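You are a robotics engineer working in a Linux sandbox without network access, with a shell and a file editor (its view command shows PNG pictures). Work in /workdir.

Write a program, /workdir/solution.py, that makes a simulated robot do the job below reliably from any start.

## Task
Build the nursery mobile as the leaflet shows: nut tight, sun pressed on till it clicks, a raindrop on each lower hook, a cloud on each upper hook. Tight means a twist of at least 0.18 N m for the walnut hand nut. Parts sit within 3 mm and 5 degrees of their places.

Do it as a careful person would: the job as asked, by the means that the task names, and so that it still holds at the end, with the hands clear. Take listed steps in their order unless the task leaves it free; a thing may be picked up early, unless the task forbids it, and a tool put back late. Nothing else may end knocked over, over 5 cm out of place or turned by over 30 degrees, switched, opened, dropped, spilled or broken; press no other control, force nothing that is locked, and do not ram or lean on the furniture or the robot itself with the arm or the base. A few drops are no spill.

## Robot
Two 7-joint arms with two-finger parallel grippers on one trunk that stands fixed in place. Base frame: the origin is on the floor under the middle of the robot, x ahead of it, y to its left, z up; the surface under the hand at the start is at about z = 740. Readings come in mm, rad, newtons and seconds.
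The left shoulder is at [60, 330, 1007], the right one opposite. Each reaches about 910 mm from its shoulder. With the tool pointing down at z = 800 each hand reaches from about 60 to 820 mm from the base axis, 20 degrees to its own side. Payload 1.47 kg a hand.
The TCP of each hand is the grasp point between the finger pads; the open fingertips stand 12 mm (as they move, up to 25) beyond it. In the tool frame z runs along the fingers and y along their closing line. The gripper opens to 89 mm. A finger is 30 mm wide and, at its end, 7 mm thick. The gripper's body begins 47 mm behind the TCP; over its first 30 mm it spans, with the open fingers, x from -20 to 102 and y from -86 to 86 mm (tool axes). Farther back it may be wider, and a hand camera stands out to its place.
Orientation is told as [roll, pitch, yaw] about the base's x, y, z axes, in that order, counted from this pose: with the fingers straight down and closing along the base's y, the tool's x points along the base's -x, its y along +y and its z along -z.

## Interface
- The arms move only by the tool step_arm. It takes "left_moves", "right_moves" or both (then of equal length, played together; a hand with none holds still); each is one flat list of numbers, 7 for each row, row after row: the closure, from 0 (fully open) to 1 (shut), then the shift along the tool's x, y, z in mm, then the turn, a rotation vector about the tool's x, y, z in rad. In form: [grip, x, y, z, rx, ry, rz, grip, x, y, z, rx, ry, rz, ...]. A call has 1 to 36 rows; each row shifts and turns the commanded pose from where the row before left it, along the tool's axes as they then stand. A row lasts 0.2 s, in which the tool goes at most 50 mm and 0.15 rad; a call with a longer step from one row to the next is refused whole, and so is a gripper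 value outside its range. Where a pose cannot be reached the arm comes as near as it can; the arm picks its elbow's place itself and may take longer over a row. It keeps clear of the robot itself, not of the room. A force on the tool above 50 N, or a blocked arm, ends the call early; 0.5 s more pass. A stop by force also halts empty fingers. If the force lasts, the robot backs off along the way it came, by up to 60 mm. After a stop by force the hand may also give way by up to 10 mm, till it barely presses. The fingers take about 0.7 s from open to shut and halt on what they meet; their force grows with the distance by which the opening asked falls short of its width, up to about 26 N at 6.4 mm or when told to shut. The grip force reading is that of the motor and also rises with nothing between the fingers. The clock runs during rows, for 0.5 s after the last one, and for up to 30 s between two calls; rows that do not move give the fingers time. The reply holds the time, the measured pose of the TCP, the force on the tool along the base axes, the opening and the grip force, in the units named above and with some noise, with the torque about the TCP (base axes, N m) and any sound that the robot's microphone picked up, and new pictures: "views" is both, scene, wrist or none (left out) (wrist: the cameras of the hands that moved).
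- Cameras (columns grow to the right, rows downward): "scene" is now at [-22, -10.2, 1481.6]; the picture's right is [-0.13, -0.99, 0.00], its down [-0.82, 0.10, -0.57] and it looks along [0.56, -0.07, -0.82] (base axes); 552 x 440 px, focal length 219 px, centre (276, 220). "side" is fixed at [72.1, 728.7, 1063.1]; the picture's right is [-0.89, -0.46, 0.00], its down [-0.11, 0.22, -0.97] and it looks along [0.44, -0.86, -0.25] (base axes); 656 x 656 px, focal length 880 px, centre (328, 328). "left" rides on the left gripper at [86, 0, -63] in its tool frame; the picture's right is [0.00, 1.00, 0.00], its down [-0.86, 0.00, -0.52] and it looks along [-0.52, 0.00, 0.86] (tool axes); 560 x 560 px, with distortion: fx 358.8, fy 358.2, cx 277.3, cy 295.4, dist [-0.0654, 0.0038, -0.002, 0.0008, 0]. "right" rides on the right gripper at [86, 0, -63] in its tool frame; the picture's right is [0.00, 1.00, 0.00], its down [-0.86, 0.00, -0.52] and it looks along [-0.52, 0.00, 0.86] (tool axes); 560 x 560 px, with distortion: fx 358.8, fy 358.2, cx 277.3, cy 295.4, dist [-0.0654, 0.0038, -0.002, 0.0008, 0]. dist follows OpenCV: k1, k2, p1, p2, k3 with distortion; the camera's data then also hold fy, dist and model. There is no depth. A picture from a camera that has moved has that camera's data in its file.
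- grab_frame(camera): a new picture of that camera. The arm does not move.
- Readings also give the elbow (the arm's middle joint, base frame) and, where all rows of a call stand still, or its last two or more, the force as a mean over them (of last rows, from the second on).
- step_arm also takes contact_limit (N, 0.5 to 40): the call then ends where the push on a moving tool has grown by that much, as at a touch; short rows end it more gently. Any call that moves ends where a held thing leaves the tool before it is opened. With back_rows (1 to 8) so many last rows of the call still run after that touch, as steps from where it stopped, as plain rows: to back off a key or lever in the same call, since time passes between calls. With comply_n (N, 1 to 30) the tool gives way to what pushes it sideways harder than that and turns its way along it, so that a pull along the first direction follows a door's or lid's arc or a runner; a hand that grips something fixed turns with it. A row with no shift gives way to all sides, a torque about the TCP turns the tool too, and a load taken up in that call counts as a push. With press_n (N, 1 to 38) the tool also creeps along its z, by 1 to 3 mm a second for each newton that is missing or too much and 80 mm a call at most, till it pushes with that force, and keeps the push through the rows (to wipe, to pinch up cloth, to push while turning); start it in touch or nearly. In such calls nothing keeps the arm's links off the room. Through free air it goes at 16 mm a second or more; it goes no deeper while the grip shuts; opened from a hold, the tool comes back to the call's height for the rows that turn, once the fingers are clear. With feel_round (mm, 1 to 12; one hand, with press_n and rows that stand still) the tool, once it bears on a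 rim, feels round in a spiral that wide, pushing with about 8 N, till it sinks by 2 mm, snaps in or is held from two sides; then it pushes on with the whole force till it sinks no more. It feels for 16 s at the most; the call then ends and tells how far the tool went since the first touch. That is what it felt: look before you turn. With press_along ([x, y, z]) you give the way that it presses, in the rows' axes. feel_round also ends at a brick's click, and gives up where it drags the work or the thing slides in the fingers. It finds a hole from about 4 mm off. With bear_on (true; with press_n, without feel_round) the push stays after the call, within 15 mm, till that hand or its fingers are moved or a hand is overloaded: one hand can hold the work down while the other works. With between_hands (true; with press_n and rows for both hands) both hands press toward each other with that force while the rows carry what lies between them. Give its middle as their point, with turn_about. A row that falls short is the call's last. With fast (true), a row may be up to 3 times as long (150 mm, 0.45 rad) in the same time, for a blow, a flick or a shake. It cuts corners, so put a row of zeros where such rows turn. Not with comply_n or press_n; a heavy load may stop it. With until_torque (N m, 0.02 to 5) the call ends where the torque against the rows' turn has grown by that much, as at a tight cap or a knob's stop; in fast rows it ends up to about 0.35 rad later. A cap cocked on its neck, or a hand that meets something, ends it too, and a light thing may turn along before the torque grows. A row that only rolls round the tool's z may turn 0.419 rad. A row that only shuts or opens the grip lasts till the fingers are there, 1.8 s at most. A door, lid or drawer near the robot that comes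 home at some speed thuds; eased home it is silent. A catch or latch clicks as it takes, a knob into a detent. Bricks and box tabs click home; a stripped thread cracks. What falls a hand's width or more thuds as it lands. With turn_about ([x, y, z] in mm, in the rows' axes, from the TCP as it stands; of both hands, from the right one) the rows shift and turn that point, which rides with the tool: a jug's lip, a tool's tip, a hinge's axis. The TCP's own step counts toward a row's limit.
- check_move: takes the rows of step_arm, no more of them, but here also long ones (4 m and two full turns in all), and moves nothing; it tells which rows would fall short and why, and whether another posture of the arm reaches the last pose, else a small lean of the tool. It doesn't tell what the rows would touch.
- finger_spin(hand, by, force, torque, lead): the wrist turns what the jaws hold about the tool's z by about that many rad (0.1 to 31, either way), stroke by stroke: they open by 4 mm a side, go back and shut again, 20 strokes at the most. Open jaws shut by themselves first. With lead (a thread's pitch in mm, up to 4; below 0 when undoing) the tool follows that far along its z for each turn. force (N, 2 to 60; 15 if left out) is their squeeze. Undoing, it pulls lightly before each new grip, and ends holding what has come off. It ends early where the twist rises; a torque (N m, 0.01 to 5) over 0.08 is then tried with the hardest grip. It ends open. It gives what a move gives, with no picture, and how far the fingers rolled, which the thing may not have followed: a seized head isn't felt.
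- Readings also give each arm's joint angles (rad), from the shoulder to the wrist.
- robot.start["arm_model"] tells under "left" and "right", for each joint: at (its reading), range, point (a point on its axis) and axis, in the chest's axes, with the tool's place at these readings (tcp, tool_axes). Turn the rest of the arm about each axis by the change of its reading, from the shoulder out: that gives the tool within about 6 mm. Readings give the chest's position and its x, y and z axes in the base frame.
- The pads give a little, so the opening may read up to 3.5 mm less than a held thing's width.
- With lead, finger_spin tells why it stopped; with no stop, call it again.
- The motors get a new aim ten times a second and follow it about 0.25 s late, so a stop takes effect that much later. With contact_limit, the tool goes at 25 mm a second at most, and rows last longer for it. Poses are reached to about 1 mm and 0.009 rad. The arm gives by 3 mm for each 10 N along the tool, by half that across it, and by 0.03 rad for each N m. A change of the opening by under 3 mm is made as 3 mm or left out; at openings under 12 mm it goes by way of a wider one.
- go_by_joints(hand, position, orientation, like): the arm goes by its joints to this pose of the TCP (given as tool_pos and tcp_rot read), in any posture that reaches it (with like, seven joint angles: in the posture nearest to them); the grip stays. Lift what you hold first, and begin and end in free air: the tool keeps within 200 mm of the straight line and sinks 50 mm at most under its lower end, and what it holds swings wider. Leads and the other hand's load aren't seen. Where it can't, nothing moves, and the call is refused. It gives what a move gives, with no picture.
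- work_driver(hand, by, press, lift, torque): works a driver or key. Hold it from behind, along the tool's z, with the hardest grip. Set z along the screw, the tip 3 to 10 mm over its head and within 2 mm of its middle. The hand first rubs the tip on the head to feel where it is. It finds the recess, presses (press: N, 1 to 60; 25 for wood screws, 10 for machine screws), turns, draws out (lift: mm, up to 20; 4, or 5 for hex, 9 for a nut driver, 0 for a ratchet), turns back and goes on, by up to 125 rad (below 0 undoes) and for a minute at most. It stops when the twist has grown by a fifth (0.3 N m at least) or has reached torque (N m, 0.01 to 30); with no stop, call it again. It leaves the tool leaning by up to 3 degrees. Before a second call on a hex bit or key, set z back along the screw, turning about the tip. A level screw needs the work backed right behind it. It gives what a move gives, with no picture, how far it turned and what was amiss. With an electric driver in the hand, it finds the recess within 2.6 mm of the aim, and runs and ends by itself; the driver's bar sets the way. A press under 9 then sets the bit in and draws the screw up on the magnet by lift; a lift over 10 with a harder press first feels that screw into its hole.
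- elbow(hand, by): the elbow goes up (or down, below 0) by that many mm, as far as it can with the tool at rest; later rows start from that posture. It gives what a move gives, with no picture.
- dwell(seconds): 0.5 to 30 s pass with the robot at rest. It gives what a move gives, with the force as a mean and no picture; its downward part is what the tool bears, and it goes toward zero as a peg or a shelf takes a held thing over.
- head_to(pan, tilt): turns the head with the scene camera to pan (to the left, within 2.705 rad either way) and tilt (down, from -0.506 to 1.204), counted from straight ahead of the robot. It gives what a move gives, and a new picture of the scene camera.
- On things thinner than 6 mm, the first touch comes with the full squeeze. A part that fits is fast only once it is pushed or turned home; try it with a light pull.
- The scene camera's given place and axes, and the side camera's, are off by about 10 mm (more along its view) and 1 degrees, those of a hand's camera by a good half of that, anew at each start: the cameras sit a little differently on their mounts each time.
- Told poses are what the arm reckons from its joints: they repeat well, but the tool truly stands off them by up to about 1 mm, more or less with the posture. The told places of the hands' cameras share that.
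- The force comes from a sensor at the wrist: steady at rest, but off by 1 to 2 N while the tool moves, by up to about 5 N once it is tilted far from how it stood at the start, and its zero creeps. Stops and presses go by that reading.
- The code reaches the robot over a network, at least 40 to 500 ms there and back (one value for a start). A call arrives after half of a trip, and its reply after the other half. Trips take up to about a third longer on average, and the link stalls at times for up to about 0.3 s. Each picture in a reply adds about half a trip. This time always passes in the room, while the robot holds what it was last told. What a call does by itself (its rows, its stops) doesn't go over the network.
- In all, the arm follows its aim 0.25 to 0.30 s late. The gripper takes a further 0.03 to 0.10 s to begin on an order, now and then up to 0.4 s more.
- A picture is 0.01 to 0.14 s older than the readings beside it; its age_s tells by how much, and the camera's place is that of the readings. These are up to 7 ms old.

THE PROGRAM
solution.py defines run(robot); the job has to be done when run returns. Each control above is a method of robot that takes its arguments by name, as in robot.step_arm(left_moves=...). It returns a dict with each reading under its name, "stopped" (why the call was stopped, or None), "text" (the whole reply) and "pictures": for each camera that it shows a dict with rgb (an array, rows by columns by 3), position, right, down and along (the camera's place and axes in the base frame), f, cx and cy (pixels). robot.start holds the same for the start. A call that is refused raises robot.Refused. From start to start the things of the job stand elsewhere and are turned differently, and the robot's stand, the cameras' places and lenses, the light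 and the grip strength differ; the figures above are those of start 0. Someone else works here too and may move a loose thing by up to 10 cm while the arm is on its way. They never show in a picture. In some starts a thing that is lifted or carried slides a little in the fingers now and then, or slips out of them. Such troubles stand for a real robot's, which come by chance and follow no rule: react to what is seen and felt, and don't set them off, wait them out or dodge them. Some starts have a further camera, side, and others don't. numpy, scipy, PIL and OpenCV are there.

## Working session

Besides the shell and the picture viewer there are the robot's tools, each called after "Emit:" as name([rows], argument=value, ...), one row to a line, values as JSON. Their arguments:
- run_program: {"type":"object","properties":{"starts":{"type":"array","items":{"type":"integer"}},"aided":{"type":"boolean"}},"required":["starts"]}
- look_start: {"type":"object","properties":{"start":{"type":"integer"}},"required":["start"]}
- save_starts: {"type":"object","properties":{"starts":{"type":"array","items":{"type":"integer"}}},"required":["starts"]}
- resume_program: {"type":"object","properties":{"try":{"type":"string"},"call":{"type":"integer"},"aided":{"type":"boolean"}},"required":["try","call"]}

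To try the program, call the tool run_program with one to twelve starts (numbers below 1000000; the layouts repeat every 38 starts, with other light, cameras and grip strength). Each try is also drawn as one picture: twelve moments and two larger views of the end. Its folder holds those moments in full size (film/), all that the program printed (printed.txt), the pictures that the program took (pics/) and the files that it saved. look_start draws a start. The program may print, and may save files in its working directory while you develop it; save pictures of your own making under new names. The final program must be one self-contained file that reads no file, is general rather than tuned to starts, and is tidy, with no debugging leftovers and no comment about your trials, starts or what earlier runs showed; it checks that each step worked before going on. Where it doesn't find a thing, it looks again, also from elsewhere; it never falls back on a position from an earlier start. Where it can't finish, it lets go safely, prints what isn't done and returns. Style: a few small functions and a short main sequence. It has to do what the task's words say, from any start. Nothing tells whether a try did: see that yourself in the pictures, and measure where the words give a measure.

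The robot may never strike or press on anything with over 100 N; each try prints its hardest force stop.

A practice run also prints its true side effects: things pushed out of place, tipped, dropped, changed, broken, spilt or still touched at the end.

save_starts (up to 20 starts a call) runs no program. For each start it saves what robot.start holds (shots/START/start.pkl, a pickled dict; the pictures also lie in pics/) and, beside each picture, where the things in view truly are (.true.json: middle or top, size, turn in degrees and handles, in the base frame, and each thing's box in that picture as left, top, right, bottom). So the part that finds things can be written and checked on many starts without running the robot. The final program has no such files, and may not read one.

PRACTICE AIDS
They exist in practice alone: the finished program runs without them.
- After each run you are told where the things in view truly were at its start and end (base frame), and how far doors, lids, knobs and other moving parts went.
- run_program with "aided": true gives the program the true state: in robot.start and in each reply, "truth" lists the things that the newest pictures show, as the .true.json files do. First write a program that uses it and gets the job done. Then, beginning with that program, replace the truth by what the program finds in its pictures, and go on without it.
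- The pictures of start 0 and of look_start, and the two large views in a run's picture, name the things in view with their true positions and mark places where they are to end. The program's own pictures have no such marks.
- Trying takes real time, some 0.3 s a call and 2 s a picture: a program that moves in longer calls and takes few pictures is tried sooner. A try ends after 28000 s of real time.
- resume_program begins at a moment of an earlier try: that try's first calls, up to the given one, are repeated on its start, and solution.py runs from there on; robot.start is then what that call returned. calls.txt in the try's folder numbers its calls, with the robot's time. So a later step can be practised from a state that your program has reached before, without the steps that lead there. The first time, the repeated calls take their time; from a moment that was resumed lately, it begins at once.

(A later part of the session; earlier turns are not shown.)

```bash
cd /workdir && ls && wc -l src/*.py && cat build.py && cat dev.py
```

```text
__pycache__
ba0.py
build.py
cal0.pkl
cal0.py
cal1.py
cal2.py
cal2_cam.pkl
cal2_tool.pkl
cams.pkl
collect.py
dev.py
e1.py
e10.py
e11.py
e2.py
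e3.py
e4.py
e5.py
e6.py
e7.py
e8.py
e9.py
ed.py
fake.py
fake2.py
hdr.py
kin0.py
lay.py
lib0.py
mont.py
mounts.pkl
off.py
p1.py
pics
r1.py
r2.py
r3.py
r4.py
r5.py
r6.py
rec_000_hold.pkl
rec_000_learn.pkl
rect.py
runs
shots
show.py
solution.py
src
start0
t1.py
t10.py
t11.py
t12.py
t13.py
t14.py
t15.py
t16.py
t17.py
t18.py
t19.py
t2.py
t20.py
t3.py
t4.py
t5.py
t5s.sh
t6.py
t7.py
t8.py
t9.py
truth.py
v
vis0.py
x
  147 src/10_geometry.py
  168 src/20_camera.py
  187 src/30_shapes.py
  105 src/35_find.py
  116 src/40_arm.py
  219 src/50_plan.py
  177 src/60_look.py
  230 src/70_handle.py
  207 src/80_steps.py
 1556 total
import glob,sys,re
def source(debug=True,files=None):
    out=''
    for f in sorted(glob.glob('/workdir/src/*.py')):
        if files and not any(f.split('/')[-1].startswith(x) for x in files): continue
        for l in open(f):
            if l.rstrip().endswith('#DBG') and not debug: continue
            out+=l
    return out
if __name__=='__main__':
    mode=sys.argv[1]
    if mode=='final': s=source(False)
    else:
        s=source(True)+'\n\n'+open('/workdir/dev.py').read()
        if mode!='dev': s+='\n\n'+open(mode).read()
    open('/workdir/solution.py','w').write(s)
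import pickle,time,os,traceback
np.set_printoptions(precision=2,suppress=True,linewidth=250)
RESUME=None      # (run folder, step index)
STOP_AFTER=999
CAP=2200
class Capped(Exception): pass
import collections
PLANS=collections.deque(maxlen=8)
D=dict(calls=0,step=0,rec=0,truth=[],time=0.,robot=None,skip=0)
NAMES={'blue felt raindrop':DROP,'white felt cloud':CLOUD,'teal felt ring':TEAL_RING,'red spacer ring':RED_RING,'yellow felt sun':SUN,'mobile post':POST,'large hook cross':LARGE_CROSS,'small hook cross':SMALL_CROSS,'white spacer sleeve':SLEEVE,'walnut hand nut':NUT}
HALF={DROP:32,CLOUD:27.5,TEAL_RING:5,RED_RING:5,SUN:15,POST:103.5,LARGE_CROSS:9,SMALL_CROSS:9,SLEEVE:22,NUT:7}
def fmt(x):
    if isinstance(x,(float,np.floating)): return '%.2f'%x
    if isinstance(x,np.ndarray) and x.shape==(6,): return str(np.r_[x[:3],np.degrees(x[3:])].round(1)).replace('  ',' ')
    if isinstance(x,np.ndarray) and x.shape==(1,): return '%.2f'%x[0]
    if isinstance(x,np.ndarray): return str(x.round(1)).replace('  ',' ')
    if isinstance(x,list): return '['+' '.join(fmt(y) for y in x)+']'
    return str(x)
def note(*a):
    with open('notes.txt','a') as f: f.write('%d %.0fs '%(D['calls'],D['time'])+' '.join(fmt(x) for x in a)+'\n')
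def pack(x):
    if isinstance(x,View):
        pic={k:v for k,v in x.picture.items() if k!='rgb'}; pic['png']=cv2.imencode('.png',x.picture['rgb'])[1]
        return dict(view=1,pic=pic,tool=x.tool,mount=inverse(x.tool)@x.camera,gap=x.gap)
    if isinstance(x,Shape): return x.probes
    if isinstance(x,list): return [pack(y) for y in x]
    return x
def record(tag,**k):
    D['rec']+=1
    pickle.dump(dict({a:pack(b) for a,b in k.items()},truth=D['truth'],calls=D['calls']),open('rec_%03d_%s.pkl'%(D['calls'],tag),'wb'))
def true_error(part,where):
    T=[t for t in D['truth'] if NAMES.get(t['name']) is part.kind]
    if not T: return ''
    c=carried(where,HALF[part.kind]*UP[None])[0]; t=min(T,key=lambda t:size(c-t['centre'])); per=360/max(part.kind.symmetry,1)
    return 'TRUE e%s yaw %.0f tilt %.0f/%s'%(fmt(c-t['centre']),(np.degrees(heading(where))-t['yaw']+per/2)%per-per/2 if part.kind.symmetry else 0,np.degrees(tilt(where)),t['tilt'])
def compare(cell):
    for p in cell.parts:
        if not p.mounted: note('  ',p.kind.name,'LOST' if p.pose is None else (fmt(p.pose[:3,3]),true_error(p,p.pose)))
class Watched:
    def __init__(s,robot):
        s.robot,s.Refused=robot,robot.Refused; s.start=dict(robot.start); s.see(s.start)
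        if RESUME:
            old=pickle.load(open('/workdir/runs/%s/state_%02d.pkl'%RESUME,'rb')); s.start={**old['start'],**s.start}; D['old']=old; D['calls']=old['calls']
        D['start']={k:s.start[k] for k in('arm_model','chest position')}
    def see(s,r):
        D['time']=r.get('time',0); new=r.get('truth') or []
        D['truth']=new+[t for t in D['truth'] if not any(n['name']==t['name'] and (size(np.subtract(n['centre'],t['centre']))<12 or NAMES.get(n['name']) not in(DROP,CLOUD)) for n in new)]
    def __getattr__(s,name):
        def call(**k):
            D['calls']+=1
            if D['time']>CAP: raise Capped()
            r=getattr(s.robot,name)(**k); s.see(r)
            if r.get('stopped') and 'as much as was asked' not in r['stopped']: note('STOP',name,r['stopped'][:110])
            if r.get('heard'): note('HEARD',r['heard'])
            return r
        return call
def watched(robot): return Watched(robot)
def things(cell): return [cell.base,cell.holder,*cell.parts]
def begin(cell,step,arguments):
    D['step']+=1
    if RESUME and D['step']==1:
        old=D['old']; cell.frame=old['frame']
        for p,(w,m) in zip(things(cell),old['parts']): p.pose,p.mounted=w,m
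        for a,(m,o) in zip(cell.arms,old['arms']): a.mount,a.opening=m,o
    if RESUME and D['step']<RESUME[1]: return True
    if D['step']>STOP_AFTER: return True
    pickle.dump(dict(calls=D['calls'],start=D['start'],frame=cell.frame,parts=[(p.pose,p.mounted) for p in things(cell)],arms=[(a.mount,a.opening) for a in cell.arms]),open('state_%02d.pkl'%D['step'],'wb'))
    note('=== STEP',D['step'],step.__name__,*[getattr(a,'name',a) for a in arguments])
def finish(cell): note('=== END','cpu %.0f'%time.process_time())
_run=run
def run(robot):
    try: _run(robot)
    except Capped: print('CAPPED'); note('=== CAPPED','cpu %.0f'%time.process_time())
TRIES=4
_attempt=attempt
def attempt(cell,step,*a):
    try: _attempt(cell,step,*a)
    except Trouble as e:
        note('GAVE UP',e)
        if step is not hang and step is not tighten and step is not press_sun: raise
```

```bash
cd /workdir && cat src/10_geometry.py src/20_camera.py src/30_shapes.py
```

```text
"""Builds the nursery mobile with both arms, guided by the hand cameras and the wrist force.

Lengths are in mm and angles in rad. A pose is a 4 x 4 matrix in the robot's base frame.
A part's own frame has its origin in the middle of its foot and z upward.
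"""
from contextlib import suppress
from dataclasses import dataclass, field, replace

import cv2
import numpy as np
from scipy.ndimage import gaussian_filter1d
from scipy.sparse.csgraph import dijkstra
from scipy.spatial.distance import cdist
from scipy.spatial.transform import Rotation

BOARD, TABLE = 747., 740.
WALL = -625.
DOWN = np.diag([-1., 1., -1., 1.])
UP = np.array([0., 0., 1.])


class Trouble(Exception):
    """A step did not work out as planned."""


# ---------------------------------------------------------------- poses

def pose(x=0., y=0., z=0., yaw=0., pitch=0., roll=0.):
    out = np.eye(4)
    out[:3, :3] = Rotation.from_euler('xyz', [roll, pitch, yaw]).as_matrix()
    out[:3, 3] = x, y, z
    return out


def nudged(start, steps):
    """The poses got by shifting start and turning it about its origin, in base axes."""
    steps = np.atleast_2d(steps)
    out = np.tile(start, (len(steps), 1, 1))
    out[:, :3, 3] += steps[:, :3]
    out[:, :3, :3] = Rotation.from_rotvec(steps[:, 3:]).as_matrix() @ start[:3, :3]
    return out


def difference(a, b):
    """The step by which nudged() leads from pose b to pose a."""
    turn = a[..., :3, :3] @ np.swapaxes(b[..., :3, :3], -1, -2)
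    return np.concatenate([a[..., :3, 3] - b[..., :3, 3], Rotation.from_matrix(turn).as_rotvec()], -1)


def carried(poses, points):
    return points @ np.swapaxes(poses[..., :3, :3], -1, -2) + poses[..., None, :3, 3]


def inverse(matrix):
    return np.linalg.inv(matrix)


def size(vectors):
    return np.linalg.norm(vectors, axis=-1)


def unit(vectors):
    return vectors / np.maximum(size(vectors), 1e-9)[..., None]


def angles(count):
    return np.arange(count) * 2 * np.pi / count


def heading(matrix):
    return np.arctan2(matrix[1, 0], matrix[0, 0])


def tilt(matrix):
    return np.arccos(np.clip(matrix[2, 2], -1, 1))


def gap_between(a, b):
    return size(a[:3, 3] - b[:3, 3])


def fingertip(gap):
    return np.sqrt(55 ** 2 - (gap / 2 - 9) ** 2) - 30


def hand_boxes(gap):
    """Low and high corners of boxes round the gripper, in the tool frame. The first four are the fingers."""
    tip, half, wide = fingertip(gap), gap / 2, min(90, 54 + gap / 2)
    return np.array([[-15.5, half, tip - 11, 15.5, half + 7, tip], [-15.5, -half - 7, tip - 11, 15.5, -half, tip],
                     [-15.5, half, tip - 62, 15.5, half + 14, tip - 11],
                     [-15.5, -half - 14, tip - 62, 15.5, -half, tip - 11],
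                     [-22, -wide, -104, 22, wide, -42], [-28, -55, -150, 28, 55, -47], [-61, -21, -125, -25, 21, -81],
                     [73, -16, -107, 113, 16, -58], [25, -12, -140, 80, 12, -85]]).reshape(-1, 2, 3)


def corners(boxes):
    return np.stack([boxes[:, [i, j, k], [0, 1, 2]] for i in (0, 1) for j in (0, 1) for k in (0, 1)], 1)


class Chain:
    """Kinematics of one arm, for many postures at once. The third joint stays at zero: elbow up."""

    def __init__(self, model, chest):
        self.zero, self.range = np.array(model['at']), np.array(model['range'])
        self.point, self.axis = np.array(model['point']) + chest, unit(np.array(model['axis']))
        self.tool = pose(*(np.array(model['tcp']) + chest))
        self.tool[:3, :3] = Rotation.from_matrix(np.transpose(model['tool_axes'])).as_matrix()

    def forward(self, joints):
        """Tool poses, and a point on each joint's axis with that axis."""
        joints = np.atleast_2d(joints)
        link, points, axes = np.tile(np.eye(4), (len(joints), 1, 1)), [], []
        for point, axis, angle in zip(self.point, self.axis, (joints - self.zero).T):
            points.append(carried(link, point[None])[:, 0])
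            axes.append(link[:, :3, :3] @ axis)
            link = link @ nudged(pose(*point), np.outer(angle, np.r_[0, 0, 0, axis])) @ pose(*-point)
        return link @ self.tool, np.stack(points, 1), np.stack(axes, 1)

    def solve(self, tools):
        """Postures for these tool poses; NaN where there is none well within the joints' ranges."""
        tools = np.reshape(tools, (-1, 4, 4))
        joints = np.tile([0., 0., 0., 1.6, 0., 1.2, 0.], (len(tools), 1))
        reach = tools[:, :3, 3] - 150 * tools[:, :3, 2] - self.point[0]
        joints[:, 0] = np.arctan2(reach[:, 1], reach[:, 0]) * self.axis[0, 2]
        now, _, axes = self.forward(joints)
        flat = np.cross(np.cross(axes[:, 6], tools[:, :3, 0]), axes[:, 6])
        joints[:, 6] = np.arctan2((np.cross(now[:, :3, 0], flat) * axes[:, 6]).sum(1), (now[:, :3, 0] * flat).sum(1))
        weight = np.array([1, 1, 1, 300, 300, 300])
        for _ in range(25):
            now, points, axes = self.forward(joints)
            error = difference(tools, now) * weight
            jacobian = np.concatenate([np.cross(axes, now[:, None, :3, 3] - points), axes], 2) * weight
            jacobian[:, 2] = 0
            step = np.linalg.solve(jacobian @ np.swapaxes(jacobian, 1, 2) + 50 * np.eye(7),
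                                   jacobian @ error[..., None])[..., 0]
            joints += step / np.maximum(1, abs(step).max(1) / .4)[:, None]
        joints[:, 6] = (joints[:, 6] + np.pi) % (2 * np.pi) - np.pi
        within = (joints > self.range[:, 0] + .15) & (joints < self.range[:, 1] - .15)
        good = (size(error) < 1) & within.all(1) & (joints[:, 3] > .5) & (abs(joints[:, 4]) < 1.7)
        return np.where(good[:, None], joints, np.nan)

    def around(self, joints):
        """This posture and others near it, with the tool more or less raised."""
        random = np.random.default_rng(0)
        steps = random.normal([0, 0, 110, 0, 0, 0], [60, 60, 40, .15, .15, .3], (150, 6)) * random.uniform(.1, 2, (150, 1))
        postures = self.solve(nudged(self.forward(joints)[0][0], steps))
        return np.vstack([postures[abs(postures - joints).max(1) < 1.5], joints])


# ---------------------------------------------------------------- fitting shapes to pictures

NOMINAL_MOUNT = pose(86, 0, -63, np.pi / 2, 0, np.radians(-31.13))


class Shape:
    """Probes on a thing's outline: rows of point, tangent, radius, colour weights and the number of a hull.

    A probe's edge lies its radius off the point, across the tangent as the camera sees it. The colour weights
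    make the inside brighter than the outside. The probes of a hull count only on its convex silhouette.
    """

    def __init__(self, *probes):
        self.probes = np.vstack(probes)
        self.point, self.tangent, self.radius, self.colour, hull = np.hsplit(self.probes, [3, 6, 7, 13])
        self.groups = 1. * (self.colour[:, None] == np.unique(self.colour, axis=0)).all(2)
        balls = np.hstack([self.point, self.radius]).round(2)
        self.balls = np.unique(balls, axis=0)
        self.hulls = [(members, np.unique(balls[members], axis=0).astype(np.float32))
                      for members in hull.T == np.unique(hull[hull > 0])[:, None]]


def weighed(change, colours):
    """How much of a change of colour is of the wanted sort. Two sets of weights are tried."""
    return np.maximum((change * colours[..., :3]).sum(-1), (change * colours[..., 3:]).sum(-1))


class View:
    """A picture of a hand camera, with the place that it was taken from."""

    def __init__(self, picture, tool, mount, gap):
        self.picture, self.tool, self.mount, self.gap, self.camera = picture, tool, mount, gap, tool @ mount
        self.eye = self.camera[:3, 3]
        self.image = cv2.GaussianBlur(picture['rgb'].astype(np.float32), (0, 0), .7) + 8
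        self.free = np.zeros(self.image.shape[:2], np.uint8)
        self.free[5:-50, 5:-5] = 1
        for box in corners(hand_boxes(gap)[:4]):
            cv2.fillConvexPoly(self.free, cv2.convexHull(self.pixels(carried(tool, box)).astype(np.int32)), 0)

    def in_hand(self):
        """The same picture, for poses that are told in the tool's frame."""
        return View(self.picture, np.eye(4), self.mount, self.gap)

    def pixels(self, points):
        local = (points - self.eye) @ self.camera[:3, :3]
        depth = np.maximum(local[..., 2], .6 * size(local[..., :2]) + 1)
        x, y, lens = local[..., 0] / depth, local[..., 1] / depth, self.picture
        k1, k2, p1, p2, k3 = lens['dist']
        r = x * x + y * y
        gain = 1 + r * (k1 + r * (k2 + r * k3))
        return np.stack([lens['cx'] + lens['f'] * (x * gain + 2 * p1 * x * y + p2 * (r + 2 * x * x)),
                         lens['cy'] + lens['fy'] * (y * gain + p1 * (r + 2 * y * y) + 2 * p2 * x * y)], -1)

    def sample(self, pixels, layer=None):
        layer = self.image if layer is None else layer
        return cv2.remap(layer, pixels.astype(np.float32), None, cv2.INTER_LINEAR,
                         borderMode=cv2.BORDER_REPLICATE)

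    def shows(self, point):
        return self.sample(self.pixels(point)[None, None], self.free)[0, 0] > 0

    def outline(self, shape, poses):
        """For each pose and probe: its pixel, the pixels per mm outward, and whether it can be seen."""
        points = carried(poses, shape.point)
        normals = unit(np.cross(points - self.eye, shape.tangent @ np.swapaxes(poses[:, :3, :3], 1, 2)))
        edge = points + shape.radius * normals
        spots = self.pixels(edge)
        seen = self.sample(spots, self.free) > 0
        for members, balls in shape.hulls:
            own = (normals[:, members] @ poses[:, :3, :3]).astype(np.float32)
            reach = (own * shape.point[members]).sum(2) + 1.25 * shape.radius[members, 0]
            seen[:, members] &= reach > (own @ balls[:, :3].T + balls[:, 3]).max(2) - .3
        return spots, self.pixels(edge + normals) - spots, seen

    def contrast(self, shape, poses, width):
        """For each pose and probe: how clearly there is an edge of the right colour, and whether it can be seen."""
        spots, outward, seen = self.outline(shape, poses)
        width = np.maximum(width, 1.8 / size(outward))
        depth = np.minimum(np.where(shape.radius.T > 0, shape.radius.T, np.inf), width)
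        inside = self.sample(spots - outward * depth[..., None])
        outside = self.sample(spots + outward * width[..., None])
        return np.tanh(4 * weighed((inside - outside) / (inside + outside), shape.colour)) * seen, seen

    def edges(self, spots, normals, colours, reach):
        """How far along its normal each probe's nearest clear edge lies, in pixels, and how clear it is."""
        along = np.arange(-reach - 3, reach + 3.01, .25)
        line = spots[:, None] + along[:, None] * normals[:, None]
        sideways = normals[:, None, ::-1] * [1.5, -1.5]
        strip = self.sample(line) + self.sample(line + sideways) + self.sample(line - sideways)
        slope = weighed(-4 * gaussian_filter1d(strip / strip.mean(1, keepdims=True), 2.5, 1, 1), colours[:, None])
        best, row = np.argmax((slope * np.exp(-.5 * (along / reach) ** 2))[:, 12:-12], 1) + 12, np.arange(len(spots))
        for _ in range(4):
            best += np.argmax([slope[row, best + step] for step in (-1, 0, 1)], 0) - 1
        before, peak, after = (slope[row, best + step] for step in (-1, 0, 1))
        return along[best] + np.clip((before - after) / np.minimum(before - 2 * peak + after, -1e-6), -2, 2) / 8, peak

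    def traced(self, shape, where):
        """The visible probes of a shape at this pose, each put on the edge next to it."""
        spots, outward, seen = (values[0] for values in self.outline(shape, where[None]))
        offset, clear = self.edges(spots, unit(outward), shape.colour, 4)
        normals = unit(np.cross(shape.point - carried(inverse(where), self.eye[None]), shape.tangent))
        points = shape.point + normals * (offset * (clear > .04) / size(outward))[:, None]
        return Shape(np.column_stack([points, shape.probes[:, 3:-1], 0 * offset])[seen])


def match(sights, poses, width=1.):
    """How well a shape lies on edges in the views, from 0 to 1, for each pose. Each of its colours has to fit."""
    sums = counts = 0
    for view, shape in sights:
        values, seen = view.contrast(shape, np.reshape(poses, (-1, 4, 4)), width)
        sums, counts = sums + values @ shape.groups, counts + seen @ shape.groups
    return ((counts * np.sqrt(np.maximum(sums / (counts + 1), 0))).sum(1) / (counts.sum(1) + 1.5)) ** 2


def stirred(start, frame, steps):
    """The poses got by moving start along and about the axes of a frame."""
    return frame @ nudged(np.eye(4), steps) @ inverse(frame) @ start


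def refine(sights, start, frame, freedom, reaches=(5, 3, 2, 1.5)):
    """The pose near start that puts the probes on the edges. Freedom: how far it may move in the frame's axes."""
    small = np.array([.1, .1, .1, .001, .001, .001])
    total, hold = np.zeros(6), 1 / np.array(freedom) ** 2
    for reach in reaches:
        poses, rows = stirred(start, frame, total + np.vstack([np.zeros(6), np.diag(small)])), []
        for view, shape in sights:
            spots, outward, seen = view.outline(shape, poses)
            normals = unit(outward[0])
            offset, clear = view.edges(spots[0], normals, shape.colour, reach)
            slopes = ((spots[1:] - spots[0]) * normals).sum(2).T / small
            rows.append(np.column_stack([slopes, offset, np.clip(clear * 12 - .3, 0, 1) * seen[0]]))
        slopes, offset, trust = np.hsplit(np.vstack(rows), [6, 7])
        step = np.zeros(6)
        for _ in range(5):
            weighted = slopes * trust / (1 + ((offset - slopes @ step[:, None]) / (reach / 2)) ** 2) / reach
            step = np.linalg.solve(weighted.T @ slopes + np.diag(hold), weighted.T @ offset[:, 0] - hold * total)
        total += step
    return stirred(start, frame, total)[0]


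def explore(sights, guesses, pivot, spread, widths=(3., 2., 1.3)):
    """The best pose bred from the guesses, by shifting them and turning them about a point of the shape."""
    random, poses = np.random.default_rng(0), np.reshape(guesses, (-1, 4, 4))
    for turn, width in enumerate(widths):
        parents = poses[np.arange(max(len(poses), 400)) % len(poses)]
        frames = np.tile(np.eye(4), (len(parents), 1, 1))
        frames[:, :3, 3] = carried(parents, np.array([pivot]))[:, 0]
        steps = random.normal(size=(len(parents), 6)) * spread * .5 ** turn
        steps[:len(poses)] = 0
        poses = stirred(parents, frames, steps)
        poses = poses[np.argsort(-match(sights, poses, width))[:16]]
    return poses[0]


def fit(sights, guesses, height, spread, freedom):
    """The best pose of a shape and how well it matches; it turns about the point at this height of its axis.

    A single guess is only refined, unless another pose matches better, the more so the farther off it is.
    """
    starts = [explore(sights, guesses, height * UP, spread)] + [guesses] * (np.ndim(guesses) == 2)
    poses = [refine(sights, start, pose(*carried(start, height * UP[None])[0]), np.maximum(freedom, 1e-4))
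             for start in starts]
    qualities = match(sights, poses)
    jump = gap_between(poses[0] @ pose(z=height), poses[-1] @ pose(z=height))
    best = np.argmax(qualities + (.05 + .02 * jump) * np.arange(len(poses)))
    return poses[best], qualities[best]


# ---------------------------------------------------------------- what the things look like

BRASS, YELLOW, BLUE, WHITE = (.3, 1.4, -1.7) * 2, (1.5, .2, -1.8) * 2, (-2, 1, .7) * 2, (-2.6, 0, 2.9, .5, .5, .5)
TEAL, RED, DARK, LIGHT = (-1.7, .8, .6) * 2, (1.6, -2.2, .2) * 2, (0, -1.2, -.4) * 2, (1.5, 1.5, 1.5) * 2
STEEL, BEECH = (-1.5, 0, 1.7, -.6, -.6, -.2), (2.5, -1.5, -1.8, 1.6, .6, .3)
WALNUT, HOLLOW = (0, -1.2, -.4, .6, .3, .1), (-1.6, 2.2, -.2, -.5, -.7, -.5)


def probes(points, tangents, radius, colour, hull=0):
    points, tangents = np.broadcast_arrays(np.atleast_2d(points), tangents)
    return np.column_stack([points, unit(tangents), np.tile([radius, *colour, hull], (len(points), 1))])


def edge(start, end, count, colour, radius=0., hull=0):
    share = (np.arange(count)[:, None] + .5) / count
    return probes(np.multiply(start, 1 - share) + np.multiply(end, share), np.subtract(end, start), radius, colour, hull)


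def rod(start, end, radius, count, colour, hull=0):
    return np.vstack([edge(a, b, count, colour, radius, hull) for a, b in ((start, end), (end, start))])


def circle(radius, height, colour, count=20, hull=0):
    c, s = np.cos(angles(count)), np.sin(angles(count))
    return probes(np.column_stack([radius * c, radius * s, 0 * c + height]), np.column_stack([-s, c, 0 * c]),
                  0, colour, hull)


def square(width, height, colour, count=3, hull=0):
    points = np.array([[1, 1, 0], [-1, 1, 0], [-1, -1, 0], [1, -1, 0]]) * width / 2 + height * UP
    return np.vstack([edge(points[i - 1], points[i], count, colour, hull=hull) for i in range(4)])


def ball(centre, radius, colour, count=24, hull=1):
    height = np.linspace(-1, 1, count + 2)[1:-1]
    around, flat = np.arange(count) * 2.39996, np.sqrt(1 - height ** 2)
    return probes(centre, np.column_stack([flat * np.cos(around), flat * np.sin(around), height]), radius, colour, hull)


def moved(where, rows):
    return np.column_stack([carried(where, rows[:, :3]), rows[:, 3:6] @ where[:3, :3].T, rows[:, 6:]])


def solid(rim, low, high):
    """The rims of an upright body between two heights, from a function that gives a rim at a height."""
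    rims, middle = np.vstack([rim((high - low) / 2), rim((low - high) / 2)]), pose(z=(low + high) / 2)
    return np.vstack([moved(middle, rims), moved(middle @ pose(roll=np.pi), rims)])


def cylinder(radius, low, high, colour, count=20, hull=1):
    return solid(lambda height: circle(radius, height, colour, count, hull), low, high)


def block(width, low, high, colour, count=3, hull=1):
    sides = [rod((x, y, low), (x, y, high), 0, count, colour, hull)
             for x in (-width / 2, width / 2) for y in (-width / 2, width / 2)]
    return np.vstack([solid(lambda height: square(width, height, colour, count, hull), low, high), *sides])


def eye(height):
    ring = circle(9.3, 0, BRASS, 14)
    ring[:, 6] = 1.15
    return np.vstack([moved(pose(z=height, roll=side * np.pi / 2), ring) for side in (-1, 1)])


def hooks(hollow, yaw):
    """Four wires, each with a dip at this distance from the middle and a ball beyond it."""
    bends = [(19, 0, 11), (hollow - 18, 0, 11), (hollow, 0, 3), (hollow + 12, 0, 11)]
    wire = np.vstack([rod(a, b, 1.7, count, BRASS) for a, b, count in zip(bends, bends[1:], (4, 2, 2))]
                     + [ball((hollow + 15, 0, 15.5), 2.7, BRASS, 6, 0)])
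    return np.vstack([moved(pose(yaw=yaw + turn), wire) for turn in angles(4)])


def fingers(gap):
    """The edges of both fingers that the hand camera sees against the room."""
    lines = [((15.6, 2.8, -1.8), (15.6, 6.2, -1.8), 3), ((15.6, 6.9, -3.5), (15.6, 6.9, -14 if gap > 30 else -10), 5),
             ((-10, 0, -.7), (11, 0, -.7), 6), ((-14.8, 0, -33), (-14.8, 0, -7), 8)]
    if gap < 50:
        lines.append(((7.9, 13.8, -15), (7.9, 13.8, -29), 5))
    shift, mirror = np.array([0, gap / 2, np.sqrt(55.45 ** 2 - (gap / 2 - 8.96) ** 2) - 30.45]), np.array([1, -1, 1])
    return Shape(*(edge(b + shift, a + shift, count, DARK) for a, b, count in lines),
                 *(edge((a + shift) * mirror, (b + shift) * mirror, count, DARK) for a, b, count in lines))


def grip(height, wide, tight, width, lean=0., at=(0, 0), yaw=0.):
    """A grip that has the part's axis, at this height, at (x, z) of the tool. A lean below 0 lowers the camera."""
    return Grip(pose(z=height, yaw=yaw, pitch=lean) @ DOWN @ pose(-at[0], 0, -at[1]), wide, tight, width)


def side_grips(height, wide, tight, width, yaw=0.):
    """Grips from above, straight or leaning, in which the fingertips reach down to this height."""
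    return [grip(height + 15.5 * abs(lean), wide, tight, width, lean, (0, fingertip(width)), yaw) for lean in (0, .27, -.27)]


def eye_grips(height):
    """Grips that pinch the rim of an ornament's eye with a corner of the pads and leave its hole free."""
    return [grip(height, 20, 0, 2.4, lean, (20.3, 26)) for lean in (0, .3, -.3, .55, -.55)]


@dataclass(eq=False)
class Grip:
    """The tool's pose in the part's frame, the openings to come with and to hold with, and the part's width.

    The part is raised straight up by the lift. After a short lift it is drawn out along the fingers.
    """
    tool: np.ndarray
    wide: float
    tight: float
    width: float
    lift: float = 80.


@dataclass
class Bulge:
    """A place to take a part by however it rests, and the ways that the hand may be turned there."""
    centre: tuple
    tight: float
    width: float
    turns: tuple = (0.,)


@dataclass(eq=False)
class Kind:
    """A sort of thing. Its spot (colour, inner and outer radius, height) is what gives it away from afar.

    A thing that can topple has the tilts at which it comes to rest, and may show another spot when it has fallen.
    The first of its bulges is the one to stand it up by.
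    """
    name: str
    shape: Shape
    spot: tuple
    grips: list = field(default_factory=list)
    symmetry: int = 0
    eye: float = 0.
    tilts: tuple = ()
    fallen: tuple = None
    body: tuple = ()
    spare_grips: list = field(default_factory=list)


@dataclass(eq=False)
class Part:
    kind: Kind
    pose: np.ndarray = None
    mounted: bool = False


STUD = np.vstack([rod((0, 0, 195), (0, 0, 205), 3.8, 6, STEEL), circle(3, 207, STEEL, 8)])
SHAFT = Shape(STUD, block(10, 115, 178, BEECH, 5))
BASE = Kind('base', Shape(square(16.3, 24, DARK, 6), circle(64, 22, LIGHT, 24)), (DARK, 3, 18, 26), symmetry=4)
HOLDER = Kind('holder', Shape(block(49.8, 0, 20, DARK)), (DARK, 19, 42, 15), symmetry=4)
POST = Kind('post', Shape(STUD, rod((0, 0, 180), (0, 0, 194), 3.8, 4, STEEL), block(10, 98, 177, BEECH, 4),
                          rod((0, 0, 25), (0, 0, 96), 12, 6, BEECH), cylinder(11.8, 20, 97, BEECH, 16, 2)),
            (BEECH, 6, 20, 100), side_grips(150, 36, 0, 10), 4)
TEAL_RING = Kind('teal ring', Shape(cylinder(28.6, 0, 10, TEAL, 28)), (TEAL, 22, 37, 7), [grip(5, 70, 56, 58, -.68, (10.5, 20))],
                 spare_grips=side_grips(2, 70, 55, 58))
LARGE_CROSS = Kind('large cross', Shape(hooks(80, 0), square(10.5, 14, DARK, 4)), (DARK, 1, 11, 16),
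                   side_grips(1.6, 46, 0, 33.5, np.pi / 4), 4)
SLEEVE = Kind('sleeve', Shape(cylinder(10.8, 0, 44, WHITE), rod((0, 0, 4), (0, 0, 42), 11, 4, WHITE), circle(7.4, 44, DARK, 14)),
              (DARK, 3, 9.3, 46), side_grips(28, 38, 0, 22), tilts=(1.57,), fallen=(WHITE, 5, 30, 22), 
              body=[Bulge((0, 0, 7), 0, 22)])
SMALL_CROSS = Kind('small cross', Shape(hooks(58, np.pi / 4), square(10.6, 14, DARK), cylinder(16.6, 0, 14, DARK)),
                   (DARK, 11, 26, 9), side_grips(1.6, 46, 0, 33.5), 4)
RED_RING = Kind('red ring', Shape(cylinder(13.6, .2, 9.7, RED, 32), circle(7.7, 10, HOLLOW, 14)), (RED, 10, 21, 7), side_grips(1.5, 44, 0, 28))
NUT = Kind('nut', Shape(cylinder(14.6, .3, 14, WALNUT, 24), circle(4.1, 14, STEEL, 12)), (DARK, 9, 23, 9),
           side_grips(1.6, 46, 0, 29.5))
SUN = Kind('sun', Shape(ball((0, 0, 15), 16.4, YELLOW, 40),
                        *(moved(pose(yaw=turn), ball((18.4, 0, 15), 4.1, YELLOW)) for turn in angles(10))),
           (YELLOW, 12, 30, 15), side_grips(3.6, 58, 39.5, 43), 10, tilts=(.7, 1.5))
DROP = Kind('raindrop', Shape(ball((0, 0, 11), 12.6, BLUE, 36), ball((0, 0, 34), 2.8, BLUE, 12), eye(53),
                              rod((0, 0, 39), (0, 0, 43), 1, 1, BRASS)), (BLUE, 7, 24, 12), eye_grips(53), 2, 53,
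            (1.7, 1.3), body=[Bulge((0, 0, 11), 19.5, 25, (0, .6, -.6))])
CLOUD = Kind('cloud', Shape(ball((-14.5, 0, 9), 9.7, WHITE, 24), ball((14.5, 0, 9), 9.7, WHITE, 24),
                            ball((0, 0, 17.5), 10.7, WHITE, 36), eye(44), rod((0, 0, 30), (0, 0, 34), 1, 1, BRASS)),
             (WHITE, 6, 32, 12), eye_grips(44), 2, 44, (1.7, 1.3), 
             body=[Bulge((0, 0, 9), 41, 48), Bulge((0, 0, 9), 38, 46, (.45, -.45)),
                   *(Bulge((x, 0, 12), 16, 24, (1.57,)) for x in (-18.5, 18.5))])

# The parts of the stack in the leaflet's order, with the heights over the post's foot where each is let go and ends.
STACK = {POST: (0, 0), TEAL_RING: (20, 20), LARGE_CROSS: (142, 98), SLEEVE: (112, 112), SMALL_CROSS: (156, 156),
         RED_RING: (170, 170), NUT: (187.2, 180), SUN: (199.4, 198)}
# For parts that need their own: the force that ends a push, its stride, and how far short of its seat it may end.
TOUCH = {POST: (6., 2., 9), RED_RING: (3.5, 2.5, 5), SUN: (1.5, 1., 4)}
# For each sort of ornament: its cross, the distance of the hooks' dips from the post, and the first hook's bearing.
HOOKS = {DROP: (LARGE_CROSS, 80, 0), CLOUD: (SMALL_CROSS, 58, np.pi / 4)}
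```

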